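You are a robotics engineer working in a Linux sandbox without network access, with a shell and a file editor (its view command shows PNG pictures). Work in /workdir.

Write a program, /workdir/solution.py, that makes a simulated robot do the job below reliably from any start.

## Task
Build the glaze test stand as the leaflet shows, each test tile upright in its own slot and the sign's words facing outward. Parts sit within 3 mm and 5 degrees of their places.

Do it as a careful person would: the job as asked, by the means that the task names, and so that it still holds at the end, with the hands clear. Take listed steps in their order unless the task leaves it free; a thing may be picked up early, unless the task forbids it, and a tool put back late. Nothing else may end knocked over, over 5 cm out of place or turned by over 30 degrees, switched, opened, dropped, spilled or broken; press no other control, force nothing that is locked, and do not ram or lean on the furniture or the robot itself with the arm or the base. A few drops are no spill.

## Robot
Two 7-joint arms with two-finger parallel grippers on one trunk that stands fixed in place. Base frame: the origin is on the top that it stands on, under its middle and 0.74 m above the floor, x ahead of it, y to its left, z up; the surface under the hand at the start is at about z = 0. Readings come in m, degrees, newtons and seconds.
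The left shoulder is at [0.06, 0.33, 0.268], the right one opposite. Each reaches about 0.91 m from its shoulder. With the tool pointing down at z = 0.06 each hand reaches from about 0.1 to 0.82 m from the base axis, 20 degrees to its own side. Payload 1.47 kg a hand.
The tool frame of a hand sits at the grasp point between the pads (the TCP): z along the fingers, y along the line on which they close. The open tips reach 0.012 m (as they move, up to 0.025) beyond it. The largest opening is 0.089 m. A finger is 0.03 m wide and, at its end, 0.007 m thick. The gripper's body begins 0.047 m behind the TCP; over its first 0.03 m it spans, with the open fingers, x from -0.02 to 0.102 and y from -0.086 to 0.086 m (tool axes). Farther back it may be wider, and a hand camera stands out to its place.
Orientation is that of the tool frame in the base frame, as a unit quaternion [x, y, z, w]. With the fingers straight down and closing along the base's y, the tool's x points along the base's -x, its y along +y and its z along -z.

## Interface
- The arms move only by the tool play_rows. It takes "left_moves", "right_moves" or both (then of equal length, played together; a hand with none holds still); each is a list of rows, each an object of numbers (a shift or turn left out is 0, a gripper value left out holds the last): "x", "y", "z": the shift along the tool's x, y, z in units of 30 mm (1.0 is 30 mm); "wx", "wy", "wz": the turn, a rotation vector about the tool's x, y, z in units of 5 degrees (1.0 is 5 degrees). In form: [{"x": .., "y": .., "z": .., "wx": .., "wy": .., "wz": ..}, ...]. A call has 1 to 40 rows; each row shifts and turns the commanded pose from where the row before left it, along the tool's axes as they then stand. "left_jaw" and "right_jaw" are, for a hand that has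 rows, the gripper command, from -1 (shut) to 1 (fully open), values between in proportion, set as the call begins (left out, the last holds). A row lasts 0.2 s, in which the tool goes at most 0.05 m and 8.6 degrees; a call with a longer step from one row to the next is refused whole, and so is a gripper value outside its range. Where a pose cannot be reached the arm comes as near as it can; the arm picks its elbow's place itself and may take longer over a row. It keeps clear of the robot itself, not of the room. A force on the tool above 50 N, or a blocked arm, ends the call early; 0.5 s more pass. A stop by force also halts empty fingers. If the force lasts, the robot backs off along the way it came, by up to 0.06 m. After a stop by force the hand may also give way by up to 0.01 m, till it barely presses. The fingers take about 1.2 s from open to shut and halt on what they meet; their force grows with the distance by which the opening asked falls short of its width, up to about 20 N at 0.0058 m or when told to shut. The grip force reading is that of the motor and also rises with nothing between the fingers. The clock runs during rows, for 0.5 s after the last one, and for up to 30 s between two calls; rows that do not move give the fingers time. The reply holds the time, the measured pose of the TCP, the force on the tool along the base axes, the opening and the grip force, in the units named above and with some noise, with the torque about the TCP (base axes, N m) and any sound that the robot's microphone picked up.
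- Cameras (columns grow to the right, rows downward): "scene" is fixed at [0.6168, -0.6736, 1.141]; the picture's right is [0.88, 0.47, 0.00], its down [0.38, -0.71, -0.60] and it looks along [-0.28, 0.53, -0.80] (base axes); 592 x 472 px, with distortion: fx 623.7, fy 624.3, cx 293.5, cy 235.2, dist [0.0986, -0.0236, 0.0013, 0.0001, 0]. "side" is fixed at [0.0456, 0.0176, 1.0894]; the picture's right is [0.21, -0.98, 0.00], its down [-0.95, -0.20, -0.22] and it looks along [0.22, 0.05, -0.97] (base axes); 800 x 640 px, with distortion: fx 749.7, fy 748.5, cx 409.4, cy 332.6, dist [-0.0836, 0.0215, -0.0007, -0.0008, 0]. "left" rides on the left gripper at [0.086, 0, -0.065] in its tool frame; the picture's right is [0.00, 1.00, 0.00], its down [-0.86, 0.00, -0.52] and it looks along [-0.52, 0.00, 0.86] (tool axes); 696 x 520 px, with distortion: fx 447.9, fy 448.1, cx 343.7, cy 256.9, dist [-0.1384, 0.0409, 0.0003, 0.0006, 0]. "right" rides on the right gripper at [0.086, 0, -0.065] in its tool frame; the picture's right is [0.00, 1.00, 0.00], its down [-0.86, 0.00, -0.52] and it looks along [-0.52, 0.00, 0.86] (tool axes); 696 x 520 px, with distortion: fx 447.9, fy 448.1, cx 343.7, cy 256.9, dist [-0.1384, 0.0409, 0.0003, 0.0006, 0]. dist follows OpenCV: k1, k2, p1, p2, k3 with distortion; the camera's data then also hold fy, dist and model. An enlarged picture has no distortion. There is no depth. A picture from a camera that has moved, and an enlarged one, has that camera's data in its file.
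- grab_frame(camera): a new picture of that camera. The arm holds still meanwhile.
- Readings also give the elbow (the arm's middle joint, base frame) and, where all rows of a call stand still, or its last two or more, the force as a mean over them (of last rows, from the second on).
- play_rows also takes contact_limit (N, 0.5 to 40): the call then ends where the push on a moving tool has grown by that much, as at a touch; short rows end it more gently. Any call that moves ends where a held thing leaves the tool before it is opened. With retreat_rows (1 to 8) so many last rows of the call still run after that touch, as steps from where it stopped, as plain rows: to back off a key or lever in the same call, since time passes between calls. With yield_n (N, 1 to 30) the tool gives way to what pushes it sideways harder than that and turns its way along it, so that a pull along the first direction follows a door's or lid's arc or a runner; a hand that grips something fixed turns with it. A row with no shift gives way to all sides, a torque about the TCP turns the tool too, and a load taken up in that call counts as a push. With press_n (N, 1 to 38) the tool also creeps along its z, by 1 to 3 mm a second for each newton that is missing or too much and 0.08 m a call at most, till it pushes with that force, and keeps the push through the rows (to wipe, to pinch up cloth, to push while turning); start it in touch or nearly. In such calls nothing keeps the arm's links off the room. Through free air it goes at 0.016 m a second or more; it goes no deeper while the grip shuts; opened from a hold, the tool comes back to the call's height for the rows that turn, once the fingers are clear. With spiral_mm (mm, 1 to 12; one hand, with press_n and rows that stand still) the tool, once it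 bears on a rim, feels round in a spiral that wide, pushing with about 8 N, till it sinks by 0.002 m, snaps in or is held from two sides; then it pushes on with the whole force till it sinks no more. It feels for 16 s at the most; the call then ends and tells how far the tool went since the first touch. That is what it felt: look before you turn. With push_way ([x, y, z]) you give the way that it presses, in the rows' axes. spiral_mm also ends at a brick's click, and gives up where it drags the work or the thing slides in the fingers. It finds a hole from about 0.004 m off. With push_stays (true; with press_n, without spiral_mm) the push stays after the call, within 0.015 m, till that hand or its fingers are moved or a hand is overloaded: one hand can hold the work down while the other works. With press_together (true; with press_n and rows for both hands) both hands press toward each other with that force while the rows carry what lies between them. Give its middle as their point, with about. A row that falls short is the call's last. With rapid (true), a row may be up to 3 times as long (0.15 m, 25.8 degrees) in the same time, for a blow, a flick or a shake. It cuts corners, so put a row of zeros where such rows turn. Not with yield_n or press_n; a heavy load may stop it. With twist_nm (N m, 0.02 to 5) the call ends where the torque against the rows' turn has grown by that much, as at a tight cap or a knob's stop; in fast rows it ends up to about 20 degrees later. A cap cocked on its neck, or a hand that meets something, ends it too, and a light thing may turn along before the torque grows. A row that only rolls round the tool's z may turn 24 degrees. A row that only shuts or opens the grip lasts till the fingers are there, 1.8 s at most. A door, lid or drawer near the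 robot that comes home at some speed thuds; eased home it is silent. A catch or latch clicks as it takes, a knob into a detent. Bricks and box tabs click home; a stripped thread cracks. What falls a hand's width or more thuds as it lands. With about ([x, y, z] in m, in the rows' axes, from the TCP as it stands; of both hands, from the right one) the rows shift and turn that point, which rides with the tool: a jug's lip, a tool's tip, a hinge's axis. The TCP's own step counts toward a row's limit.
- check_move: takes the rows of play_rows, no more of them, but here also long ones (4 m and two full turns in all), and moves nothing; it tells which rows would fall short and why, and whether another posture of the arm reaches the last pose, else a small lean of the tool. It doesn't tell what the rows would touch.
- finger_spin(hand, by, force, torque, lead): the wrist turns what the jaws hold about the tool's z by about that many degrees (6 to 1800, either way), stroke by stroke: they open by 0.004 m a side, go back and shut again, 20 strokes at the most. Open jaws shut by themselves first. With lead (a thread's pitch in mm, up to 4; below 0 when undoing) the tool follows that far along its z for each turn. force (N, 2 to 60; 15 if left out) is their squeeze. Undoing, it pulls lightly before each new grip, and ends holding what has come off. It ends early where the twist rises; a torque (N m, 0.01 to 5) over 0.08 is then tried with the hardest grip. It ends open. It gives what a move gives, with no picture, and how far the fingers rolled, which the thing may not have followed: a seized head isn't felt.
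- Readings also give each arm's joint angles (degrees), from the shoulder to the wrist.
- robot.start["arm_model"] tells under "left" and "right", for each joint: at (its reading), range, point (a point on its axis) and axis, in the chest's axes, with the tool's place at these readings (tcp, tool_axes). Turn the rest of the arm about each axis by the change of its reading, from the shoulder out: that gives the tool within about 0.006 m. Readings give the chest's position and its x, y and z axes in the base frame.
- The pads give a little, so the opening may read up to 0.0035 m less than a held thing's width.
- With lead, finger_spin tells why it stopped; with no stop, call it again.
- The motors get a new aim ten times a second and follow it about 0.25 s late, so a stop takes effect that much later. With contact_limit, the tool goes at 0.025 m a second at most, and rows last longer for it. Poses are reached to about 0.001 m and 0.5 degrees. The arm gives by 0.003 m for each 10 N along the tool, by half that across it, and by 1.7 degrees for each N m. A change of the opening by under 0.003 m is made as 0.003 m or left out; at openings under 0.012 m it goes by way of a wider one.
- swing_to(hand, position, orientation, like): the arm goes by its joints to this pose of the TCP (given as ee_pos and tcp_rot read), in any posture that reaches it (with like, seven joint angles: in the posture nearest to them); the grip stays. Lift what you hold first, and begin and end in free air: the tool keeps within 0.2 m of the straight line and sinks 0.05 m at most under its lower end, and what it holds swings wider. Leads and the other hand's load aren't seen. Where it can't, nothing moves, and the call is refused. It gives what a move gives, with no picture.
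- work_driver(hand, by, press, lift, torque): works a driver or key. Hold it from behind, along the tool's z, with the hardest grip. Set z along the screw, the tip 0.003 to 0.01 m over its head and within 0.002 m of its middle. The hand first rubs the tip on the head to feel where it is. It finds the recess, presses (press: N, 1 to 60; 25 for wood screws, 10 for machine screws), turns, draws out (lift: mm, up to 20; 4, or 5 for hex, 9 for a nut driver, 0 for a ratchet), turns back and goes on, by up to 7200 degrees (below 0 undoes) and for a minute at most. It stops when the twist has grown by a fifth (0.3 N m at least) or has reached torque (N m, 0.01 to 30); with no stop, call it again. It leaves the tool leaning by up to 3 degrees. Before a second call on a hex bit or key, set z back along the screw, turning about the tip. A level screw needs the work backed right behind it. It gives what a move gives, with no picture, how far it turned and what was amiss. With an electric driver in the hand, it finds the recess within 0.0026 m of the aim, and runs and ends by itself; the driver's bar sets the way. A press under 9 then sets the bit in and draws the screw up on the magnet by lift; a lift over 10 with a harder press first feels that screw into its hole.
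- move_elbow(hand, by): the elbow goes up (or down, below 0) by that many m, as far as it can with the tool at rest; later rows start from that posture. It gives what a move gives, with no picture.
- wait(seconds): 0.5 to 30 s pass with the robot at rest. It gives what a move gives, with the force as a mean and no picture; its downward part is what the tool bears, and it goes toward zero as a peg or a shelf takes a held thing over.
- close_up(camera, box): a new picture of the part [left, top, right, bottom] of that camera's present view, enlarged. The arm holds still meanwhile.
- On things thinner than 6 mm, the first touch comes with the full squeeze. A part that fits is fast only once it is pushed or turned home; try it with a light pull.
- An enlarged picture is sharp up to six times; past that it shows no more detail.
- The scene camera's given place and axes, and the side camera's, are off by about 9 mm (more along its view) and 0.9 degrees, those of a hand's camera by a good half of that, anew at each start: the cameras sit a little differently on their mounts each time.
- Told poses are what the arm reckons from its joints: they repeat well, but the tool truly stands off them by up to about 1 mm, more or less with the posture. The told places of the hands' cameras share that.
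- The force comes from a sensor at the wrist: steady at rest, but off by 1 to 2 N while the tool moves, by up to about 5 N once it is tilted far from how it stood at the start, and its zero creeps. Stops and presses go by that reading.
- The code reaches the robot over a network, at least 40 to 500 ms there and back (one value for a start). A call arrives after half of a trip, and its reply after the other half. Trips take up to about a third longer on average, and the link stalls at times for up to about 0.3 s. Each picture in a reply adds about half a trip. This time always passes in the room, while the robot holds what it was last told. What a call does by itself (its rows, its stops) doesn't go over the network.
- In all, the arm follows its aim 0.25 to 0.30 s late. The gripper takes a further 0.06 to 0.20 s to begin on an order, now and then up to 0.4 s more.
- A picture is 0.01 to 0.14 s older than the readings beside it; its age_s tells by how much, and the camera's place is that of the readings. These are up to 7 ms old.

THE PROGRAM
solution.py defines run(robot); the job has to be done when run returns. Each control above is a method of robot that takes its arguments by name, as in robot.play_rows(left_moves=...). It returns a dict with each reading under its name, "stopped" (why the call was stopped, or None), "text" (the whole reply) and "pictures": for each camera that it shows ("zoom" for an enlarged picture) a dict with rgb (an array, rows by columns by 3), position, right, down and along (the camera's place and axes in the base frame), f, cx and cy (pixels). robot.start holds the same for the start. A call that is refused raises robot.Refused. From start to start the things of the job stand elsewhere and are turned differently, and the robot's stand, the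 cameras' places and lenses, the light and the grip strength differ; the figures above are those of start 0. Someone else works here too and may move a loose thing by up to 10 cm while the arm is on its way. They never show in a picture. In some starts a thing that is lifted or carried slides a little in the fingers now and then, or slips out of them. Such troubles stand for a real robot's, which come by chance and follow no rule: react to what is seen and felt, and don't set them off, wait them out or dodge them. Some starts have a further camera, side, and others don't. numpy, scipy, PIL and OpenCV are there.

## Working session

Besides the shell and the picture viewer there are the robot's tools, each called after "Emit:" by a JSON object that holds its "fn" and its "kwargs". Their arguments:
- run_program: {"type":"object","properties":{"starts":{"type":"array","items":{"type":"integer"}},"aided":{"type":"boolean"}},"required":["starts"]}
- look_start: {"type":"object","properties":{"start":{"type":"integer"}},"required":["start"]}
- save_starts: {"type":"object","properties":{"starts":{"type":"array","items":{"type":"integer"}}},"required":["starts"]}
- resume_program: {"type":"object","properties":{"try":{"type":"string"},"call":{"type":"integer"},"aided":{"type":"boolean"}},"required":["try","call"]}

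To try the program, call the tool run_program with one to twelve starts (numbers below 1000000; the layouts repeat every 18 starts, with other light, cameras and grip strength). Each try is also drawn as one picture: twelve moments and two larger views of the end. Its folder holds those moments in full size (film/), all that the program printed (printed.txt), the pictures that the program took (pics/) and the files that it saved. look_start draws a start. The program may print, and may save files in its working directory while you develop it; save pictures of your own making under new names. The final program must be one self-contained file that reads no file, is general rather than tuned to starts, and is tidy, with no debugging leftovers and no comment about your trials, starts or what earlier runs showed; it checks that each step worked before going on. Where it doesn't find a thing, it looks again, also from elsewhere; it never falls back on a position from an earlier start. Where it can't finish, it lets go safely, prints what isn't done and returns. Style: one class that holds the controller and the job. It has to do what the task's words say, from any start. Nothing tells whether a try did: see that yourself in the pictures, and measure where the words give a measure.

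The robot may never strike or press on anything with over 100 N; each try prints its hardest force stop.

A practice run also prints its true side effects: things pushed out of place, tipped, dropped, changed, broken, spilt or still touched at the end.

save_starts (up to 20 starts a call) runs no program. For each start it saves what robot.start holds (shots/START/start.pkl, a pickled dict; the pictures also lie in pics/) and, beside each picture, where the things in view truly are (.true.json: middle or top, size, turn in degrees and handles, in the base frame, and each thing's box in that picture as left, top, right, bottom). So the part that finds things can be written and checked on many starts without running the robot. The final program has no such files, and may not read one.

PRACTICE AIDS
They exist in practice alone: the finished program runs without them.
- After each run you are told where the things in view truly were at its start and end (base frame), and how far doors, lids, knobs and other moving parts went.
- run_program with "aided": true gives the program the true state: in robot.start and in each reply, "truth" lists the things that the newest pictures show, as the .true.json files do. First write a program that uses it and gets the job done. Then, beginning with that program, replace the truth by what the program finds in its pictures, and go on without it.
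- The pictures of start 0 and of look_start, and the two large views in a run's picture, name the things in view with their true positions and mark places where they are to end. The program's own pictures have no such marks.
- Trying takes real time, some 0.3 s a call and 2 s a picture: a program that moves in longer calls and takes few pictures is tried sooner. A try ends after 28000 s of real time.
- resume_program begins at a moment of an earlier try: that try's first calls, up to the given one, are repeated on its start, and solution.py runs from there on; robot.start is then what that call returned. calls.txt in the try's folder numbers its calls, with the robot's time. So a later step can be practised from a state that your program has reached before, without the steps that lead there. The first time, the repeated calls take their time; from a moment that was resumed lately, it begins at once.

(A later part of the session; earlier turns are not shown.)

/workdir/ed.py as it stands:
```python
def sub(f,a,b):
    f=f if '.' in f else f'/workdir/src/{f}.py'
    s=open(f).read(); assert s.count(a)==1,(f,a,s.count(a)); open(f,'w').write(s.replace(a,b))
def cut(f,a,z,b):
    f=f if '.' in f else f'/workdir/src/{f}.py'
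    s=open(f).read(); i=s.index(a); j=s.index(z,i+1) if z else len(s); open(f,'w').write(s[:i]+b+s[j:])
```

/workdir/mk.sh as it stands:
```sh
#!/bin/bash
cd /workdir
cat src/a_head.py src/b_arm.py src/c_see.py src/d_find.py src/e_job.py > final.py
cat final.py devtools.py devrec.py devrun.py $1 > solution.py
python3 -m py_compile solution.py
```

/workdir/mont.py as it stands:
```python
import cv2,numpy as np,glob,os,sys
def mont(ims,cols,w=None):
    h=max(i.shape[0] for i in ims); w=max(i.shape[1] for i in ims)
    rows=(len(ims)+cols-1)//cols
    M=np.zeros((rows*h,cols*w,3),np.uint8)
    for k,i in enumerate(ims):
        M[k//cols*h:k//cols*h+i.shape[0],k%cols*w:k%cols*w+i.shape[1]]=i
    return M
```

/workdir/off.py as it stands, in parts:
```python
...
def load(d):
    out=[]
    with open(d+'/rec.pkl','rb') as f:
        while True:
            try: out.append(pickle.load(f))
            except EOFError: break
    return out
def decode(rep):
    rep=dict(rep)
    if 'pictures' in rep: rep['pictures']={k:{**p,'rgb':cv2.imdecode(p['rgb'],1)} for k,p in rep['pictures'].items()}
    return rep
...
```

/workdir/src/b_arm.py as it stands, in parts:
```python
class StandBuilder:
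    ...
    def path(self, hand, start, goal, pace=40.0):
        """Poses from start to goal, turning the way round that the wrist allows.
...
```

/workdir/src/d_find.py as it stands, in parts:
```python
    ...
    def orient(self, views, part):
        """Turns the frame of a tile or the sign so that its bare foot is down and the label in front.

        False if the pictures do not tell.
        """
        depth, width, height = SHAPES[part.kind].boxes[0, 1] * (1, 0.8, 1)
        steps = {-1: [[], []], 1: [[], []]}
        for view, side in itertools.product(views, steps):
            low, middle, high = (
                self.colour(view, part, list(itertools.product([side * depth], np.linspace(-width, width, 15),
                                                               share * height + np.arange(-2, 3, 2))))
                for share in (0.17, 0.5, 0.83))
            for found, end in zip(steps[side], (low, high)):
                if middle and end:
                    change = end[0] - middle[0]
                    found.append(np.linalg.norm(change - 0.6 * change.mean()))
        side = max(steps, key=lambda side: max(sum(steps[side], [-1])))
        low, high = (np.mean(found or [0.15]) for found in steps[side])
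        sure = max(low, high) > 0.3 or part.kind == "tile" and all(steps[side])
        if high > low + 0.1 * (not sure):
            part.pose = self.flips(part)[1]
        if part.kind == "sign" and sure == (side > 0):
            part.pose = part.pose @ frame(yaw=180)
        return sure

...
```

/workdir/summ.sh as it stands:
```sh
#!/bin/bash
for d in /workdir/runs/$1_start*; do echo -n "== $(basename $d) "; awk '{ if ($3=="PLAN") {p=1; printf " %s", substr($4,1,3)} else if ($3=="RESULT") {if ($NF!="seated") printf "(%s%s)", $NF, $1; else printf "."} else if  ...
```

```bash
cd /workdir && python3 - <<'E'
from ed import *
sub('d_find','''        sure = max(low, high) > 0.3 or part.kind == "tile" and all(steps[side])
''','''        sure = max(low, high) > 0.3 if labelled else abs(high - low) > 0.1
''')
sub('d_find','''        steps = {-1: [[], []], 1: [[], []]}
''','''        labelled, steps = part.kind == "sign", {-1: [[], []], 1: [[], []]}
''')
sub('d_find','''            for found, end in zip(steps[side], (low, high)):''','''            for found, end in zip(steps[side if labelled else 1], (low, high)):''')
sub('d_find','''        if part.kind == "sign" and sure == (side > 0):''','''        if labelled and sure == (side > 0):''')
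E
./L 023_start202 327 372 150 | grep -v "jaw" | tail -22;  ./L 023_start203 359 420 170 | grep -v "jaw\|fit " | head -24; ./L 023_start213 305 320 170 | head; ./L 023_start201 248 256 170; ./L 023_start201 380 410 170 | grep -v jaw
```

```text
[338 938s] grip tile 4 0.83 [ 5.92 0.02 1.41 0.04 -8.47 0.15]
[342 946s] fit tile 1 0.74 55 [-4.62 -1.51 -1. -0.61 4.54 -0.09]
[344 948s] fit tile 1 0.72 54 [ 0.06 0.02 -0.28 0.04 0.5 0.13]
[350 967s] HANDED blue tile True 34 [-12.91 0. 54.61]
[350 967s] HELD blue tile ('place', 'rail', 'left', 34, array([-13.08, 0. , 53.97]), 54, 3.0, 2.63) 0.0s
[352 973s] grip tile 4 0.76 [ 2.51 0.08 -1.54 0.18 -1.97 -0.12]
[352 973s] fit plinth 11 0.59 374 [1.32 0.2 0. 0. 0. 0.72]
[352 973s] fit rail 1 0.72 87 [-0.22 0.03 0. 0. 0. -0.13]
[352 973s] measure True [-0.3 -0.01 51.06 0. -1.68 -0.71]
[354 976s] grip tile 4 0.76 [ 1.16 0.05 0.24 0.01 -3.44 0. ]
[354 976s] fit rail 1 0.68 74 [ 0.24 -0.05 0. 0. 0. -0.02]
[354 976s] measure True [ 2.11 0.23 15.42 0.18 -3.4 0.04]
[356 979s] grip tile 4 0.78 [ -0.1 0.08 -14.33 0.07 -2.34 -0.03]
[356 979s] fit rail 1 0.66 60 [ 0.12 0.29 0. 0. 0. -0.16]
[356 979s] measure True [-0.33 -0.68 0.24 -0.27 -2.52 0.12]
[362 988s] fit plinth 11 0.63 499 [-0.38 -0.5 0. 0. 0. -0.23]
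[362 988s] fit tile 1 0.35 34 [ 0.6 -0.87 -4. -0.91 -1.42 0.33]
[364 992s] fit plinth 11 0.56 445 [-0.17 -0.07 0. 0. 0. -0.08]
[364 992s] fit tile 1 0.36 33 [ 1.34 0.54 -3.67 0.82 -2.95 0.16]
[366 994s] fit plinth 11 0.56 337 [ 0.2 0.25 0. 0. 0. -0.03]
[366 994s] fit tile 1 0.57 49 [-3.54 -1.53 -3.87 -6.03 7.97 -1.31]
[366 994s] RESULT blue tile loose
[359 936s] INJECT sign [293.03 205.96 134.74]
[361 939s] RESULT sign loose
[367 960s] ELBOW left 35 5 [ 13.1 -31.1 8.7 146. 3.9 62.3 18.8]
[369 964s] sight sign 25 0.40 75 [268. 165.49 24.33] [-0.79 -0.26 0.56]
[375 1004s] sight sign 12 0.40 125 [267.76 165.64 24.4 ] [-0.77 -0.25 0.59]
[375 1004s] SEARCH sign True [267.76 165.64 24.4 ] up [0.77 0.25 0.59] read False 27s
[375 1004s] PLAN sign ('hand_over', '', 'left', 36, array([ 26.27, -22.18, 18. ]), 38, 0.7, -5.51) 7.3s
[385 1040s] ELBOW left 36 17 [ 74.7 -56.8 -5.6 172.2 -44.7 73.5 2.5]
[388 1049s] grip sign 176 0.76 [ 0.58 0.81 35.99 179.98 -0.74 0.03]
[389 1065s] SHOWN sign True
[389 1065s] HELD sign ('hand_over', '', 'left', 36, array([25.69, 21.94, 18. ]), 55, 3.0, -2.12) 6.8s
[390 1074s] ELBOW left 74 13 [ 60.4 -28.1 -25.8 135.7 47. 45. -143. ]
[392 1082s] grip sign 1 0.52 [-0.18 0.01 -0.31 0.38 0.2 -0.85]
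[392 1082s] HANDED sign False 6 [ 0. -34.12 39.22]
[396 1095s] grip sign 176 0.74 [-0. -0.48 -0. 0. -0. 0.14]
[397 1110s] SHOWN sign True
[397 1110s] HELD sign ('hand_over', '', 'left', 36, array([25.72, 22.42, 18.07]), 55, 3.0, -2.12) 6.6s
[399 1124s] grip sign 1 0.51 [-0.24 0.46 -0.23 0.37 0.2 -0.98]
[411 1155s] HANDED sign True 6 [ 0. -34.12 39.22]
[411 1155s] HELD sign ('place', 'block', 'right', 6, array([ 0. , -33.31, 40.17]), 42, 3.0, 2.54) 6.4s
[413 1170s] grip sign 1 0.83 [-0.02 0.88 0.67 -0.06 -0.01 -0.15]
[413 1170s] measure True [-10.33 2.34 49.33 0.15 -0.24 -0.16]
[415 1174s] grip sign 1 0.79 [-0.05 -0.05 0.1 -0.07 -0.01 -0.08]
[415 1174s] measure True [-0.24 0.04 12.2 -0.2 0.21 -0.26]
[306 704s] fit setter 2 0.84 141 [-1.5 0.22 0. 0. 0. 0.1 ]
[306 704s] fit tile 1 0.72 44 [-0.48 0.07 0. 0. 0. -0.01]
[308 706s] fit setter 2 0.78 99 [ 0.29 -0.48 0. 0. 0. 0.03]
[308 706s] fit tile 1 0.74 57 [-0.12 -0.01 -0. 0. 0. -0. ]
[310 711s] jaw 0 33.8 [-0.2, -0.4, -0.1] [ 48.9 60.4 35.8 65.1 -10. 59.7 95.9]
[311 713s] HELD yellow tile ('place', 'rail', 'left', 34, array([ 8.54, -0. , 54.3 ]), 22, 3.0, 3.0) 0.0s
[313 716s] STOP left [ -25.75 -191.42 -53.78 -58.34 0.58 -144.91] [-0.2, -0.7, -0.8] None [ 60.9 66.1 35.9 21.3 -14.9 109.8 53.2]
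[315 720s] STOP left [ 2.25 -0.6 8.05 0.02 -0. 0.11] [0.1, -0.4, -0.9] None [62.9 57.6 19.9 27.1 5.3 94.6 96.1]
[316 721s] STOP left [39.62 -0.4 98.1 -0. -0. -0. ] [0.0, -0.4, -0.9] None [63.7 59.6 19.7 22.7 5.1 96.9 96.4]
[248 642s] fit plinth 7 0.76 320 [-1.86 -1.79 0. 0. 0. 0.03]
[248 642s] fit tile 1 0.83 51 [ 0. -0.13 0.93 -0.14 -0.2 0.2 ]
[248 642s] RESULT pink tile seated
[248 642s] DONE pink tile
[248 642s] PLAN black tile ('place', 'rail', 'right', 34, array([12.91, 0. , 54.61]), 32, 1.7, 0.53) 0.8s
[251 654s] fit setter 8 0.86 270 [0.07 0.18 0. 0. 0. 0.09]
[251 654s] fit tile 1 0.84 48 [ 0.07 -0.03 0. 0. 0. -0. ]
[252 657s] STOP right [-2.26 -0.26 -3.95 -0.05 -0.11 0. ] [-0.2, 0.5, -0.5] None [-20.3 -36.5 26.9 170.7 0.7 71.5 -29.2]
[252 657s] PLAN black tile ('place', 'rail', 'right', 34, array([12.91, 0. , 61.61]), 32, 1.7, -0.02) 0.8s
[254 660s] fit setter 8 0.88 257 [ 0.09 0.16 0. 0. 0. -0. ]
[254 660s] fit tile 1 0.89 48 [ 0.04 -0.03 0. 0. 0. -0.13]
[256 662s] fit setter 8 0.79 125 [ 0.11 0.17 0. 0. 0. -0.02]
[256 662s] fit tile 1 0.83 34 [ 0.1 -0.01 -0. 0. 0. -0.28]
[380 952s] fit setter 2 0.81 160 [-0.14 -0.06 0. 0. 0. -0.08]
[380 952s] fit tile 1 0.77 58 [ 0.01 0.1 0. 0. 0. -0.18]
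[383 959s] HELD yellow tile ('place', 'rail', 'right', 8, array([-0. , -8.93, 61.3 ]), 22, 3.0, 1.31) 0.0s
[386 963s] grip tile 4 0.84 [ 0.13 -2.54 0.61 -1.95 0.07 -0. ]
[386 963s] fit plinth 14 0.60 500 [ 1.9 2.13 -0. 0. 0. -0.08]
[386 963s] fit rail 1 0.88 88 [-0.06 -0.96 0. 0. 0. 0.11]
[386 963s] measure True [-0.43 -2.89 52.85 -1.68 0.09 -0.17]
[388 967s] grip tile 4 0.83 [ 0.07 -0.05 0.17 -1.3 -0.01 0.02]
[388 967s] fit rail 1 0.77 62 [-0.27 -0.32 0. 0. 0. 0.02]
[388 967s] measure True [ 0.32 -0.26 15.12 -1.76 -0.1 -0.11]
[389 970s] STOP right stopped in row [ -4.88 0.29 -12.65 -0.26 -0.24 -0. ] [0.1, -0.7, 1.3] 8 
[391 972s] RESULT yellow tile jam
[391 972s] HELD yellow tile ('place', 'rail', 'right', 8, array([-0.26, -9.76, 60.06]), 23, 3.0, 1.32) 0.0s
[392 974s] ELBOW right 45 18 [ -6.5 -42.5 21.3 168.1 46. 57.6 72.7]
[395 976s] grip tile 4 0.85 [ 0.05 -0.25 -0.1 1.11 -0.01 0.01]
[395 976s] fit plinth 14 0.59 500 [-0.13 -0.02 0. 0. 0. -0.04]
[395 976s] fit rail 1 0.84 92 [-0.13 -0.94 0. 0. 0. 0.12]
[395 976s] measure True [ 0.87 0.14 52.13 1.1 -0.16 -0.03]
[397 980s] grip tile 4 0.82 [ 0.02 0.62 1.35 3.48 -0.13 0.04]
[397 980s] fit rail 1 0.78 64 [-0.09 0.18 0. 0. 0. -0. ]
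[397 980s] measure True [ 0.38 0.33 15.56 3.53 -0.03 0.44]
[398 983s] STOP right stopped in row [ -4.84 0.84 -13.14 -0.13 -0.2 -0.04] [0.6, -0.8, 0.9] 8 
[400 985s] RESULT yellow tile jam
[404 1000s] grip tile 22 0.84 [ -0.01 3.34 -10.88 -1.9 0. 0. ]
[405 1005s] SHOWN yellow tile True
[405 1005s] HELD yellow tile ('place', 'rail', 'right', 8, array([ -0.08, -11.22, 69.9 ]), 0, 3.0, 1.65) 0.0s
[407 1010s] grip tile 4 0.91 [-0.11 -1.57 -0.61 -2.19 0.02 -0.01]
[407 1010s] fit plinth 14 0.62 489 [-0.29 0.02 0. 0. 0. 0.03]
[407 1010s] fit rail 1 0.89 44 [-0.07 -0.5 0. 0. 0. 0.07]
[407 1010s] measure True [ 0.1 -1.37 51.55 -1.93 -0.17 0.22]
[409 1013s] fit rail 1 0.90 25 [-0.26 -0.25 0. 0. 0. -0.01]
[409 1013s] measure True [-1.18 -0.94 15.56 -0.44 0.07 -0.25]
```

```bash
cd /workdir && ./mk.sh && awk 'length>120' final.py; python3 t_plan.py 2 3 6 10 16 17 | cut -c1-200; cp -r src old/src024
```

```text
2 8s hid 0 deep 9 gree:r32/3.0/1.3/w34/y0 z23 via-sign:l32/3.0/1.0/w6/y-42 z19
3 7s hid 0 deep 7 rail:l22/2.9/1.6/w28/y-29 blac:r32/1.6/0.6/w34/y0 blue:r32/3.0/1.0/w8/y-13 yell:r22/2.7/0.0/w8/y-9 z19
6 10s hid 0 deep 9 z16 via-sign:l32/1.8/0.0/w6/y42 z19
10 5s hid 0 deep 9 yell:r22/2.3/-0.4/w34/y0 z19
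16 4s hid 0 deep 8 yell:l32/3.0/-0.2/w8/y13 z19
17 4s hid 0 deep 9 yell:r22/2.3/0.2/w34/y0 z19
```

Emit:
{"fn": "run_program", "kwargs": {"starts": [306,309,310,312,314,316,318,320,321,322,323,326]}}

```text
start 306: the program ran to its end; ended at 801 s after 353 calls; force stops 0; side effects: none; picture: runs/024_start306/film.png
truly, at the start (base frame, m): stepped side middle [0.338, 0.257, 0.057], turned -98.0 degrees; stepped side middle [0.33, 0.201, 0.057], turned -98.0 degrees; title sign middle [0.249, 0.241, 0.024], turned -98.0 degrees; slotted rail middle [0.277, 0.343, 0.009], turned -6.0 degrees; red test tile middle [0.386, -0.23, 0.034], turned -65.0 degrees; orange test tile middle [0.408, -0.155, 0.034], turned -65.0 degrees; yellow test tile middle [0.338, -0.252, 0.034], turned -65.0 degrees; slotted rail middle [0.33, 0.4, 0.009], turned 0.0 degrees; green test tile middle [0.363, -0.304, 0.034], turned -65.0 degrees; white test tile middle [0.457, -0.26, 0.034], turned -65.0 degrees; blue test tile middle [0.361, -0.177, 0.034], turned -65.0 degrees; slotted rail middle [0.217, 0.502, 0.009], turned -28.0 degrees; purple test tile middle [0.433, -0.208, 0.034], turned -65.0 degrees; pink test tile middle [0.41, -0.282, 0.034], turned -65.0 degrees; black test tile middle [0.314, -0.199, 0.034], turned -65.0 degrees; slate plinth middle [0.32, 0.02, 0.009], turned -90.0 degrees
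truly, at the end (base frame, m): stepped side middle [0.332, 0.12, 0.058], turned -90.0 degrees; stepped side middle [0.332, -0.08, 0.058], turned -90.0 degrees; title sign middle [0.252, 0.02, 0.025], turned -89.0 degrees; slotted rail middle [0.292, 0.021, 0.042], turned 90.0 degrees; red test tile middle [0.292, 0.08, 0.067], turned -90.0 degrees; orange test tile middle [0.292, 0.022, 0.067], turned 90.0 degrees; yellow test tile middle [0.292, -0.037, 0.067], turned 90.0 degrees; slotted rail middle [0.372, 0.02, 0.102], turned -90.0 degrees; green test tile middle [0.333, 0.079, 0.097], turned 90.0 degrees; white test tile middle [0.333, 0.021, 0.097], turned -90.0 degrees; blue test tile middle [0.333, -0.037, 0.097], turned -90.0 degrees; slotted rail middle [0.333, 0.021, 0.072], turned 90.0 degrees; purple test tile middle [0.372, 0.077, 0.127], turned 90.0 degrees; pink test tile middle [0.373, 0.02, 0.127], turned 90.0 degrees; black test tile middle [0.373, -0.038, 0.127], turned 90.0 degrees
The stand is built.

start 309: the program ran to its end; ended at 870 s after 376 calls; force stops 0; side effects: none; picture: runs/024_start309/film.png
truly, at the start (base frame, m): stepped side middle [0.338, 0.162, 0.057], turned -72.0 degrees; stepped side middle [0.355, 0.109, 0.057], turned -72.0 degrees; title sign middle [0.264, 0.109, 0.024], turned -72.0 degrees; slotted rail middle [0.39, 0.416, 0.009], turned -157.0 degrees; red test tile middle [0.24, -0.406, 0.034], turned -63.0 degrees; orange test tile middle [0.261, -0.331, 0.034], turned -63.0 degrees; yellow test tile middle [0.194, -0.43, 0.034], turned -63.0 degrees; slotted rail middle [0.203, 0.259, 0.009], turned 0.0 degrees; green test tile middle [0.22, -0.481, 0.034], turned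 -63.0 degrees; white test tile middle [0.313, -0.435, 0.034], turned -63.0 degrees; blue test tile middle [0.214, -0.354, 0.034], turned -63.0 degrees; slotted rail middle [0.318, 0.315, 0.009], turned -3.0 degrees; purple test tile middle [0.287, -0.383, 0.034], turned -63.0 degrees; pink test tile middle [0.266, -0.458, 0.034], turned -63.0 degrees; black test tile middle [0.168, -0.378, 0.034], turned -63.0 degrees; leaflet middle [0.554, -0.251, 0.133], turned -90.0 degrees
truly, at the end (base frame, m): stepped side middle [0.333, -0.03, 0.058], turned -90.0 degrees; stepped side middle [0.333, -0.23, 0.058], turned -90.0 degrees; title sign middle [0.252, -0.13, 0.025], turned -90.0 degrees; slotted rail middle [0.373, -0.13, 0.102], turned 90.0 degrees; red test tile middle [0.293, -0.071, 0.067], turned 90.0 degrees; orange test tile middle [0.294, -0.129, 0.067], turned 90.0 degrees; yellow test tile middle [0.294, -0.188, 0.067], turned -90.0 degrees; slotted rail middle [0.333, -0.13, 0.072], turned -90.0 degrees; green test tile middle [0.334, -0.071, 0.097], turned 90.0 degrees; white test tile middle [0.334, -0.13, 0.097], turned -90.0 degrees; blue test tile middle [0.334, -0.187, 0.097], turned -90.0 degrees; slotted rail middle [0.293, -0.13, 0.042], turned -90.0 degrees; purple test tile middle [0.373, -0.073, 0.127], turned -90.0 degrees; pink test tile middle [0.374, -0.13, 0.127], turned -90.0 degrees; black test tile middle [0.374, -0.188, 0.127], turned -90.0 degrees
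The stand is built.

start 310: the program ran to its end; ended at 793 s after 356 calls; force stops 0; side effects: none; picture: runs/024_start310/film.png
truly, at the start (base frame, m): stepped side middle [0.385, 0.269, 0.057], turned -111.0 degrees; stepped side middle [0.366, 0.217, 0.057], turned -111.0 degrees; title sign middle [0.295, 0.273, 0.024], turned -111.0 degrees; slotted rail middle [0.181, 0.12, 0.009], turned -85.0 degrees; red test tile middle [0.305, -0.26, 0.034], turned -105.0 degrees; orange test tile middle [0.37, -0.218, 0.034], turned -105.0 degrees; yellow test tile middle [0.254, -0.247, 0.034], turned -105.0 degrees; slotted rail middle [0.403, 0.388, 0.009], turned 13.0 degrees; green test tile middle [0.239, -0.303, 0.034], turned -105.0 degrees; white test tile middle [0.34, -0.33, 0.034], turned -105.0 degrees; blue test tile middle [0.32, -0.204, 0.034], turned -105.0 degrees; slotted rail middle [0.396, 0.533, 0.009], turned 43.0 degrees; purple test tile middle [0.355, -0.274, 0.034], turned -105.0 degrees; pink test tile middle [0.29, -0.316, 0.034], turned -105.0 degrees; black test tile middle [0.269, -0.191, 0.034], turned -105.0 degrees; tile setter middle [0.305, -0.26, 0.008], turned -105.0 degrees
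truly, at the end (base frame, m): stepped side middle [0.332, 0.12, 0.058], turned -90.0 degrees; stepped side middle [0.333, -0.08, 0.058], turned -90.0 degrees; title sign middle [0.252, 0.021, 0.025], turned -90.0 degrees; slotted rail middle [0.293, 0.02, 0.042], turned -90.0 degrees; red test tile middle [0.294, 0.078, 0.067], turned 90.0 degrees; orange test tile middle [0.294, 0.02, 0.067], turned -90.0 degrees; yellow test tile middle [0.293, -0.038, 0.067], turned 90.0 degrees; slotted rail middle [0.333, 0.02, 0.072], turned -90.0 degrees; green test tile middle [0.333, 0.077, 0.097], turned 90.0 degrees; white test tile middle [0.333, 0.02, 0.097], turned 91.0 degrees; blue test tile middle [0.334, -0.038, 0.097], turned -90.0 degrees; slotted rail middle [0.373, 0.02, 0.102], turned -90.0 degrees; purple test tile middle [0.373, 0.078, 0.127], turned -90.0 degrees; pink test tile middle [0.373, 0.021, 0.127], turned 90.0 degrees; black test tile middle [0.374, -0.038, 0.127], turned -90.0 degrees
The stand is built.

start 312: the program ran to its end; ended at 959 s after 401 calls; force stops 0; side effects: none; picture: runs/024_start312/film.png
truly, at the start (base frame, m): stepped side middle [0.299, 0.361, 0.057], turned -94.0 degrees; stepped side middle [0.296, 0.305, 0.057], turned -94.0 degrees; title sign middle [0.212, 0.339, 0.024], turned -94.0 degrees; slotted rail middle [0.245, 0.46, 0.009], turned 3.0 degrees; red test tile middle [0.305, -0.127, 0.034], turned -97.0 degrees; orange test tile middle [0.363, -0.076, 0.034], turned -97.0 degrees; yellow test tile middle [0.253, -0.121, 0.034], turned -97.0 degrees; slotted rail middle [0.225, 0.523, 0.009], turned -4.0 degrees; green test tile middle [0.246, -0.178, 0.034], turned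 -97.0 degrees; white test tile middle [0.35, -0.191, 0.034], turned -97.0 degrees; blue test tile middle [0.312, -0.069, 0.034], turned -97.0 degrees; slotted rail middle [0.429, 0.653, 0.009], turned -41.0 degrees; purple test tile middle [0.356, -0.133, 0.034], turned -97.0 degrees; pink test tile middle [0.298, -0.185, 0.034], turned -97.0 degrees; black test tile middle [0.26, -0.063, 0.034], turned -97.0 degrees; tile setter middle [0.305, -0.127, 0.008], turned -97.0 degrees
truly, at the end (base frame, m): stepped side middle [0.332, 0.22, 0.058], turned -90.0 degrees; stepped side middle [0.332, 0.02, 0.058], turned -90.0 degrees; title sign middle [0.252, 0.12, 0.025], turned -90.0 degrees; slotted rail middle [0.293, 0.12, 0.042], turned -90.0 degrees; red test tile middle [0.294, 0.178, 0.067], turned -90.0 degrees; orange test tile middle [0.294, 0.12, 0.067], turned -90.0 degrees; yellow test tile middle [0.294, 0.062, 0.067], turned -90.0 degrees; slotted rail middle [0.373, 0.121, 0.102], turned 90.0 degrees; green test tile middle [0.333, 0.179, 0.097], turned 90.0 degrees; white test tile middle [0.333, 0.121, 0.097], turned -90.0 degrees; blue test tile middle [0.333, 0.062, 0.097], turned 90.0 degrees; slotted rail middle [0.333, 0.121, 0.072], turned 90.0 degrees; purple test tile middle [0.373, 0.179, 0.127], turned 90.0 degrees; pink test tile middle [0.373, 0.121, 0.127], turned 90.0 degrees; black test tile middle [0.373, 0.063, 0.127], turned 90.0 degrees
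The stand is built.

start 314: the program ran to its end; ended at 892 s after 353 calls; force stops 0; side effects: none; picture: runs/024_start314/film.png
truly, at the start (base frame, m): stepped side middle [0.391, 0.266, 0.057], turned -101.0 degrees; stepped side middle [0.381, 0.212, 0.057], turned -101.0 degrees; title sign middle [0.302, 0.256, 0.024], turned -101.0 degrees; slotted rail middle [0.397, 0.384, 0.009], turned -2.0 degrees; red test tile middle [0.267, -0.261, 0.034], turned -95.0 degrees; orange test tile middle [0.323, -0.208, 0.034], turned -95.0 degrees; yellow test tile middle [0.215, -0.257, 0.034], turned -95.0 degrees; slotted rail middle [0.252, 0.539, 0.009], turned 10.0 degrees; green test tile middle [0.21, -0.315, 0.034], turned -95.0 degrees; white test tile middle [0.314, -0.323, 0.034], turned -95.0 degrees; blue test tile middle [0.272, -0.204, 0.034], turned -95.0 degrees; slotted rail middle [0.292, 0.466, 0.009], turned 4.0 degrees; purple test tile middle [0.319, -0.266, 0.034], turned -95.0 degrees; pink test tile middle [0.262, -0.319, 0.034], turned -95.0 degrees; black test tile middle [0.22, -0.199, 0.034], turned -95.0 degrees; parts block middle [0.371, 0.242, 0.008], turned -101.0 degrees
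truly, at the end (base frame, m): stepped side middle [0.332, 0.12, 0.058], turned -90.0 degrees; stepped side middle [0.333, -0.08, 0.058], turned -90.0 degrees; title sign middle [0.252, 0.02, 0.025], turned -90.0 degrees; slotted rail middle [0.372, 0.02, 0.102], turned -90.0 degrees; red test tile middle [0.293, 0.078, 0.067], turned 90.0 degrees; orange test tile middle [0.293, 0.02, 0.067], turned -90.0 degrees; yellow test tile middle [0.294, -0.037, 0.067], turned 90.0 degrees; slotted rail middle [0.293, 0.02, 0.042], turned 90.0 degrees; green test tile middle [0.334, 0.078, 0.097], turned 90.0 degrees; white test tile middle [0.333, 0.019, 0.097], turned 90.0 degrees; blue test tile middle [0.334, -0.038, 0.097], turned 90.0 degrees; slotted rail middle [0.333, 0.02, 0.072], turned -90.0 degrees; purple test tile middle [0.372, 0.078, 0.127], turned 90.0 degrees; pink test tile middle [0.372, 0.02, 0.127], turned 90.0 degrees; black test tile middle [0.373, -0.037, 0.127], turned 90.0 degrees
The stand is built.

start 316: the program ran to its end; ended at 958 s after 364 calls; force stops 0; side effects: none; picture: runs/024_start316/film.png
truly, at the start (base frame, m): stepped side middle [0.435, 0.151, 0.057], turned -88.0 degrees; stepped side middle [0.436, 0.095, 0.057], turned -88.0 degrees; title sign middle [0.349, 0.12, 0.024], turned -88.0 degrees; slotted rail middle [0.241, 0.227, 0.009], turned 3.0 degrees; red test tile middle [0.266, -0.322, 0.034], turned -91.0 degrees; orange test tile middle [0.319, -0.266, 0.034], turned -91.0 degrees; yellow test tile middle [0.214, -0.321, 0.034], turned -91.0 degrees; slotted rail middle [0.287, 0.285, 0.009], turned 0.0 degrees; green test tile middle [0.212, -0.379, 0.034], turned -91.0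 degrees; white test tile middle [0.316, -0.382, 0.034], turned -91.0 degrees; blue test tile middle [0.267, -0.264, 0.034], turned -91.0 degrees; slotted rail middle [0.298, 0.431, 0.009], turned -58.0 degrees; purple test tile middle [0.318, -0.324, 0.034], turned -91.0 degrees; pink test tile middle [0.264, -0.38, 0.034], turned -91.0 degrees; black test tile middle [0.215, -0.263, 0.034], turned -91.0 degrees; tile setter middle [0.266, -0.322, 0.008], turned -91.0 degrees
truly, at the end (base frame, m): stepped side middle [0.332, 0.02, 0.058], turned -90.0 degrees; stepped side middle [0.332, -0.18, 0.058], turned -90.0 degrees; title sign middle [0.252, -0.08, 0.025], turned -90.0 degrees; slotted rail middle [0.293, -0.08, 0.042], turned 90.0 degrees; red test tile middle [0.293, -0.022, 0.067], turned 90.0 degrees; orange test tile middle [0.294, -0.081, 0.067], turned 90.0 degrees; yellow test tile middle [0.294, -0.138, 0.067], turned 90.0 degrees; slotted rail middle [0.333, -0.08, 0.072], turned -90.0 degrees; green test tile middle [0.334, -0.022, 0.097], turned 90.0 degrees; white test tile middle [0.333, -0.08, 0.097], turned 90.0 degrees; blue test tile middle [0.334, -0.138, 0.097], turned 90.0 degrees; slotted rail middle [0.373, -0.081, 0.102], turned 90.0 degrees; purple test tile middle [0.373, -0.023, 0.127], turned -90.0 degrees; pink test tile middle [0.373, -0.081, 0.127], turned -90.0 degrees; black test tile middle [0.373, -0.139, 0.127], turned -90.0 degrees
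The stand is built.

start 318: the program ran to its end; ended at 898 s after 374 calls; force stops 0; side effects: none; picture: runs/024_start318/film.png
truly, at the start (base frame, m): stepped side middle [0.346, 0.263, 0.057], turned -87.0 degrees; stepped side middle [0.35, 0.207, 0.057], turned -87.0 degrees; title sign middle [0.262, 0.23, 0.024], turned -87.0 degrees; slotted rail middle [0.343, 0.337, 0.009], turned 3.0 degrees; red test tile middle [0.241, -0.25, 0.034], turned -86.0 degrees; orange test tile middle [0.289, -0.188, 0.034], turned -86.0 degrees; yellow test tile middle [0.189, -0.253, 0.034], turned -86.0 degrees; slotted rail middle [0.444, 0.4, 0.009], turned 180.0 degrees; green test tile middle [0.193, -0.311, 0.034], turned -86.0 degrees; white test tile middle [0.297, -0.304, 0.034], turned -86.0 degrees; blue test tile middle [0.237, -0.192, 0.034], turned -86.0 degrees; slotted rail middle [0.287, 0.535, 0.009], turned -127.0 degrees; purple test tile middle [0.293, -0.246, 0.034], turned -86.0 degrees; pink test tile middle [0.245, -0.308, 0.034], turned -86.0 degrees; black test tile middle [0.185, -0.195, 0.034], turned -86.0 degrees; leaflet middle [0.6, -0.106, 0.133], turned -105.0 degrees
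truly, at the end (base frame, m): stepped side middle [0.332, 0.12, 0.058], turned -90.0 degrees; stepped side middle [0.333, -0.08, 0.058], turned -90.0 degrees; title sign middle [0.252, 0.02, 0.025], turned -90.0 degrees; slotted rail middle [0.293, 0.021, 0.042], turned -90.0 degrees; red test tile middle [0.293, 0.079, 0.067], turned 90.0 degrees; orange test tile middle [0.294, 0.021, 0.067], turned 90.0 degrees; yellow test tile middle [0.294, -0.038, 0.067], turned 90.0 degrees; slotted rail middle [0.373, 0.02, 0.102], turned 90.0 degrees; green test tile middle [0.333, 0.079, 0.097], turned 90.0 degrees; white test tile middle [0.333, 0.021, 0.097], turned 90.0 degrees; blue test tile middle [0.334, -0.037, 0.097], turned 90.0 degrees; slotted rail middle [0.333, 0.021, 0.072], turned 90.0 degrees; purple test tile middle [0.373, 0.078, 0.127], turned 90.0 degrees; pink test tile middle [0.374, 0.02, 0.127], turned 90.0 degrees; black test tile middle [0.374, -0.037, 0.127], turned 90.0 degrees
LOST at call 68
The stand is built.

start 320: the program ran to its end; ended at 943 s after 373 calls; force stops 0; side effects: none; picture: runs/024_start320/film.png
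truly, at the start (base frame, m): stepped side middle [0.348, 0.26, 0.057], turned -89.0 degrees; stepped side middle [0.349, 0.204, 0.057], turned -89.0 degrees; title sign middle [0.262, 0.231, 0.024], turned -89.0 degrees; slotted rail middle [0.348, 0.333, 0.009], turned -6.0 degrees; red test tile middle [0.423, -0.219, 0.034], turned -89.0 degrees; orange test tile middle [0.474, -0.16, 0.034], turned -89.0 degrees; yellow test tile middle [0.371, -0.219, 0.034], turned -89.0 degrees; slotted rail middle [0.328, 0.407, 0.009], turned 0.0 degrees; green test tile middle [0.371, -0.277, 0.034], turned -89.0 degrees; white test tile middle [0.475, -0.276, 0.034], turned -89.0 degrees; blue test tile middle [0.422, -0.161, 0.034], turned -89.0 degrees; slotted rail middle [0.298, 0.488, 0.009], turned -11.0 degrees; purple test tile middle [0.475, -0.218, 0.034], turned -89.0 degrees; pink test tile middle [0.423, -0.277, 0.034], turned -89.0 degrees; black test tile middle [0.37, -0.161, 0.034], turned -89.0 degrees; leaflet middle [0.628, -0.11, 0.133], turned -96.0 degrees
truly, at the end (base frame, m): stepped side middle [0.332, 0.12, 0.058], turned -90.0 degrees; stepped side middle [0.333, -0.08, 0.058], turned -90.0 degrees; title sign middle [0.252, 0.021, 0.025], turned -90.0 degrees; slotted rail middle [0.293, 0.02, 0.042], turned -90.0 degrees; red test tile middle [0.294, 0.078, 0.067], turned 90.0 degrees; orange test tile middle [0.294, 0.02, 0.067], turned 90.0 degrees; yellow test tile middle [0.294, -0.038, 0.067], turned 90.0 degrees; slotted rail middle [0.333, 0.02, 0.072], turned -90.0 degrees; green test tile middle [0.334, 0.079, 0.097], turned 90.0 degrees; white test tile middle [0.334, 0.02, 0.097], turned 90.0 degrees; blue test tile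 middle [0.334, -0.037, 0.097], turned 90.0 degrees; slotted rail middle [0.372, 0.02, 0.102], turned 90.0 degrees; purple test tile middle [0.372, 0.078, 0.127], turned -90.0 degrees; pink test tile middle [0.371, 0.02, 0.127], turned -90.0 degrees; black test tile middle [0.372, -0.038, 0.127], turned 90.0 degrees
The stand is built.

start 321: the program ran to its end; ended at 808 s after 357 calls; force stops 0; side effects: none; picture: runs/024_start321/film.png
truly, at the start (base frame, m): stepped side middle [0.309, 0.222, 0.057], turned -94.0 degrees; stepped side middle [0.305, 0.166, 0.057], turned -94.0 degrees; title sign middle [0.222, 0.2, 0.024], turned -94.0 degrees; slotted rail middle [0.339, 0.332, 0.009], turned -7.0 degrees; red test tile middle [0.27, -0.322, 0.034], turned -68.0 degrees; orange test tile middle [0.296, -0.249, 0.034], turned -68.0 degrees; yellow test tile middle [0.222, -0.342, 0.034], turned -68.0 degrees; slotted rail middle [0.293, 0.536, 0.009], turned 7.0 degrees; green test tile middle [0.244, -0.396, 0.034], turned -68.0 degrees; white test tile middle [0.34, -0.357, 0.034], turned -68.0 degrees; blue test tile middle [0.248, -0.269, 0.034], turned -68.0 degrees; slotted rail middle [0.203, 0.44, 0.009], turned -6.0 degrees; purple test tile middle [0.318, -0.303, 0.034], turned -68.0 degrees; pink test tile middle [0.292, -0.376, 0.034], turned -68.0 degrees; black test tile middle [0.2, -0.288, 0.034], turned -68.0 degrees; tile setter middle [0.27, -0.322, 0.008], turned -68.0 degrees
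truly, at the end (base frame, m): stepped side middle [0.282, 0.07, 0.058], turned -90.0 degrees; stepped side middle [0.282, -0.13, 0.058], turned -90.0 degrees; title sign middle [0.202, -0.03, 0.025], turned -90.0 degrees; slotted rail middle [0.242, -0.03, 0.042], turned -90.0 degrees; red test tile middle [0.243, 0.028, 0.067], turned 90.0 degrees; orange test tile middle [0.242, -0.03, 0.067], turned 90.0 degrees; slotted rail middle [0.282, -0.03, 0.072], turned 90.0 degrees; green test tile middle [0.281, 0.028, 0.097], turned 90.0 degrees; white test tile middle [0.281, -0.03, 0.097], turned -90.0 degrees; blue test tile middle [0.282, -0.087, 0.097], turned 90.0 degrees; slotted rail middle [0.322, -0.031, 0.102], turned -90.0 degrees; purple test tile middle [0.322, 0.028, 0.127], turned 90.0 degrees; pink test tile middle [0.322, -0.03, 0.127], turned 90.0 degrees; black test tile middle [0.322, -0.088, 0.127], turned 90.0 degrees
The stand is built.

start 322: the program ran to its end; ended at 1136 s after 395 calls; force stops 0; side effects: none; picture: runs/024_start322/film.png
truly, at the start (base frame, m): stepped side middle [0.278, 0.118, 0.057], turned -86.0 degrees; stepped side middle [0.282, 0.062, 0.057], turned -86.0 degrees; title sign middle [0.194, 0.085, 0.024], turned -86.0 degrees; slotted rail middle [0.331, 0.194, 0.009], turned -3.0 degrees; red test tile middle [0.265, -0.425, 0.034], turned -126.0 degrees; orange test tile middle [0.341, -0.408, 0.034], turned -126.0 degrees; yellow test tile middle [0.223, -0.394, 0.034], turned -126.0 degrees; slotted rail middle [0.383, 0.251, 0.009], turned -1.0 degrees; green test tile middle [0.189, -0.441, 0.034], turned -126.0 degrees; white test tile middle [0.273, -0.502, 0.034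], turned -126.0 degrees; blue test tile middle [0.299, -0.377, 0.034], turned -126.0 degrees; slotted rail middle [0.272, 0.352, 0.009], turned 153.0 degrees; purple test tile middle [0.307, -0.455, 0.034], turned -126.0 degrees; pink test tile middle [0.231, -0.472, 0.034], turned -126.0 degrees; black test tile middle [0.256, -0.347, 0.034], turned -126.0 degrees; leaflet middle [0.544, -0.146, 0.133], turned -81.0 degrees
truly, at the end (base frame, m): stepped side middle [0.332, -0.03, 0.058], turned -90.0 degrees; stepped side middle [0.332, -0.23, 0.058], turned -90.0 degrees; title sign middle [0.252, -0.13, 0.025], turned -90.0 degrees; slotted rail middle [0.292, -0.13, 0.042], turned -90.0 degrees; red test tile middle [0.292, -0.072, 0.067], turned 91.0 degrees; orange test tile middle [0.293, -0.131, 0.067], turned 91.0 degrees; yellow test tile middle [0.293, -0.188, 0.067], turned 90.0 degrees; slotted rail middle [0.372, -0.13, 0.102], turned -90.0 degrees; green test tile middle [0.332, -0.072, 0.097], turned 90.0 degrees; white test tile middle [0.333, -0.13, 0.097], turned 90.0 degrees; blue test tile middle [0.333, -0.188, 0.097], turned 90.0 degrees; slotted rail middle [0.333, -0.13, 0.072], turned 90.0 degrees; purple test tile middle [0.372, -0.071, 0.127], turned 90.0 degrees; pink test tile middle [0.372, -0.13, 0.127], turned 90.0 degrees; black test tile middle [0.372, -0.188, 0.127], turned 90.0 degrees
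LOST at call 349
The stand is built.

start 323: the program ran to its end; ended at 944 s after 364 calls; force stops 0; side effects: none; picture: runs/024_start323/film.png
truly, at the start (base frame, m): stepped side middle [0.323, 0.174, 0.057], turned -123.0 degrees; stepped side middle [0.292, 0.128, 0.057], turned -123.0 degrees; title sign middle [0.236, 0.199, 0.024], turned -123.0 degrees; slotted rail middle [0.299, 0.46, 0.009], turned -177.0 degrees; red test tile middle [0.265, -0.368, 0.034], turned -120.0 degrees; orange test tile middle [0.339, -0.343, 0.034], turned -120.0 degrees; yellow test tile middle [0.22, -0.342, 0.034], turned -120.0 degrees; slotted rail middle [0.355, 0.299, 0.009], turned -1.0 degrees; green test tile middle [0.191, -0.392, 0.034], turned -120.0 degrees; white test tile middle [0.281, -0.444, 0.034], turned -120.0 degrees; blue test tile middle [0.294, -0.317, 0.034], turned -120.0 degrees; slotted rail middle [0.402, 0.392, 0.009], turned 175.0 degrees; purple test tile middle [0.31, -0.393, 0.034], turned -120.0 degrees; pink test tile middle [0.236, -0.418, 0.034], turned -120.0 degrees; black test tile middle [0.249, -0.291, 0.034], turned -120.0 degrees; parts block middle [0.295, 0.159, 0.008], turned -123.0 degrees
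truly, at the end (base frame, m): stepped side middle [0.332, 0.02, 0.058], turned -90.0 degrees; stepped side middle [0.332, -0.18, 0.058], turned -90.0 degrees; title sign middle [0.252, -0.08, 0.025], turned -90.0 degrees; slotted rail middle [0.373, -0.081, 0.102], turned 90.0 degrees; red test tile middle [0.292, -0.022, 0.067], turned 90.0 degrees; orange test tile middle [0.292, -0.08, 0.067], turned -90.0 degrees; yellow test tile middle [0.292, -0.138, 0.067], turned 90.0 degrees; slotted rail middle [0.292, -0.08, 0.042], turned -90.0 degrees; green test tile middle [0.332, -0.023, 0.097], turned 90.0 degrees; white test tile middle [0.332, -0.081, 0.097], turned 90.0 degrees; blue test tile middle [0.333, -0.139, 0.097], turned 90.0 degrees; slotted rail middle [0.332, -0.081, 0.072], turned 90.0 degrees; purple test tile middle [0.373, -0.023, 0.127], turned 90.0 degrees; pink test tile middle [0.372, -0.08, 0.127], turned 90.0 degrees; black test tile middle [0.373, -0.138, 0.127], turned 90.0 degrees
The stand is built.

start 326: the program ran to its end; ended at 830 s after 366 calls; force stops 0; side effects: none; picture: runs/024_start326/film.png
truly, at the start (base frame, m): stepped side middle [0.33, 0.328, 0.057], turned -88.0 degrees; stepped side middle [0.332, 0.272, 0.057], turned -88.0 degrees; title sign middle [0.245, 0.296, 0.024], turned -88.0 degrees; slotted rail middle [0.328, 0.4, 0.009], turned -2.0 degrees; red test tile middle [0.219, -0.168, 0.034], turned -83.0 degrees; orange test tile middle [0.264, -0.104, 0.034], turned -83.0 degrees; yellow test tile middle [0.167, -0.174, 0.034], turned -83.0 degrees; slotted rail middle [0.326, 0.454, 0.009], turned -2.0 degrees; green test tile middle [0.174, -0.231, 0.034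], turned -83.0 degrees; white test tile middle [0.277, -0.219, 0.034], turned -83.0 degrees; blue test tile middle [0.212, -0.11, 0.034], turned -83.0 degrees; slotted rail middle [0.32, 0.526, 0.009], turned 173.0 degrees; purple test tile middle [0.271, -0.162, 0.034], turned -83.0 degrees; pink test tile middle [0.226, -0.225, 0.034], turned -83.0 degrees; black test tile middle [0.161, -0.116, 0.034], turned -83.0 degrees; parts block middle [0.316, 0.299, 0.008], turned -88.0 degrees
truly, at the end (base frame, m): stepped side middle [0.332, 0.17, 0.058], turned -90.0 degrees; stepped side middle [0.333, -0.03, 0.058], turned -90.0 degrees; title sign middle [0.252, 0.07, 0.025], turned -90.0 degrees; slotted rail middle [0.293, 0.071, 0.042], turned -90.0 degrees; red test tile middle [0.293, 0.129, 0.067], turned -90.0 degrees; orange test tile middle [0.293, 0.071, 0.067], turned -90.0 degrees; yellow test tile middle [0.294, 0.013, 0.067], turned 90.0 degrees; slotted rail middle [0.373, 0.07, 0.102], turned 90.0 degrees; green test tile middle [0.332, 0.127, 0.097], turned 90.0 degrees; white test tile middle [0.332, 0.069, 0.097], turned 90.0 degrees; blue test tile middle [0.332, 0.012, 0.097], turned 91.0 degrees; slotted rail middle [0.332, 0.07, 0.072], turned -90.0 degrees; purple test tile middle [0.373, 0.128, 0.127], turned 90.0 degrees; pink test tile middle [0.373, 0.07, 0.127], turned -90.0 degrees; black test tile middle [0.374, 0.012, 0.127], turned -90.0 degrees
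The stand is built.
```

```bash
cd /workdir; ./summ.sh 024 | sed 's/\[//g' | cut -c1-400; ls runs/024_start321/film | tr '\n' ' '; grep -n "RESULT yellow" -B3 runs/024_start321/log.txt | cut -c1-120; f=$(ls runs/024_start321/o*_fit.jpg | tail -1); python3 - <<'E'
import sys; sys.path.insert(0,'/workdir')
from off import *
L=load('/workdir/runs/024_start321'); k=[i for i,l in enumerate(L) if l[0]=='close_up'][-1]
a=decode(L[k][2])['pictures']['zoom']['rgb'][...,::-1]
f=cv2.imread('/workdir/runs/024_start321/film.png')[600:,:640]
cv2.imwrite('/workdir/v/a.png',np.hstack([cv2.resize(a,(535,400)),f]))
E
```

```text
== 024_start306  sid. sid. rai. rai. rai<find rail><find rail> rai. pur. pin. bla. gre. whi. blu. red. ora. yel. sig. | The stand is built.
== 024_start309  sid. sid. rai. rai(held116)<SHOW><HAND>. rai. pur. pin. bla. gre. whi. blu. red. ora. yel. sig. | The stand is built.
== 024_start310  sid. sid. rai. rai. rai. pur. pin. bla. gre. whi. blu. red. ora. yel. sig. | The stand is built.
== 024_start312  sid. sid. rai. rai. rai. pur. pin. bla. gre. whi. blu. red. ora. yel. sig(held325)<SHOW><HAND><HAND>(held361)<SHOW>. sig. | The stand is built.
== 024_start314  sid. sid. rai. rai. rai. pur. pin. bla. gre. whi. blu. red. ora. yel. sig. | The stand is built.
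== 024_start316  sid. sid. rai. rai. rai. pur. pin. bla. gre. whi. blu. red. ora. yel. sig(held343)<SHOW>. | The stand is built.
== 024_start318  sid. sid<LOST68>(loose68)<SEAR> sid. rai. rai. rai. pur. pin. bla. gre. whi. blu. red. ora. yel. sig. | The stand is built.
== 024_start320  sid. sid. rai. rai(jam117). rai. pur. pin. bla. gre. whi. blu. red. ora. yel. sig(jam355)<SHOW>. | The stand is built.
== 024_start321  sid. sid. rai. rai. rai. pur. pin. bla. gre. whi. blu. red. ora. yel. sig(jam338)<SHOW>. | The stand is built.
== 024_start322  sid. sid. rai. rai<short99><short102> rai. rai. pur. pin. bla. gre. whi. blu. red. ora. yel. sig<LOST349><SEAR> sig<SHOW-NO376><SHOW>. | The stand is built.
== 024_start323  sid. sid. rai<find rail><find rail> rai. rai. rai. pur. pin. bla. gre. whi. blu. red. ora. yel. sig. | The stand is built.
== 024_start326  sid. sid. rai. rai. rai. pur. pin. bla. gre. whi. blu. red. ora. yel yel. sig. sig. | The stand is built.
00_0s.png 01_30s.png 02_84s.png 03_113s.png 04_142s.png 05_183s.png 06_255s.png 07_320s.png 08_400s.png 09_503s.png 10_663s.png 11_808s.png 314-[320 731s]   jaw 41 40.9 [0.0, 0.2, 0.5] [  34.5  -30.1   35.2  170.9   -7.4   26.  -106.2]
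315-[323 736s]    fit plinth 14 0.70 457 [ 0.24 -0.02  0.    0.    0.   -0.17]
316-[323 736s]    fit tile 1 0.95 51 [ 0.11 -0.33  0.6  -0.13  0.14  0.1 ]
317:[323 736s] RESULT yellow tile seated
```

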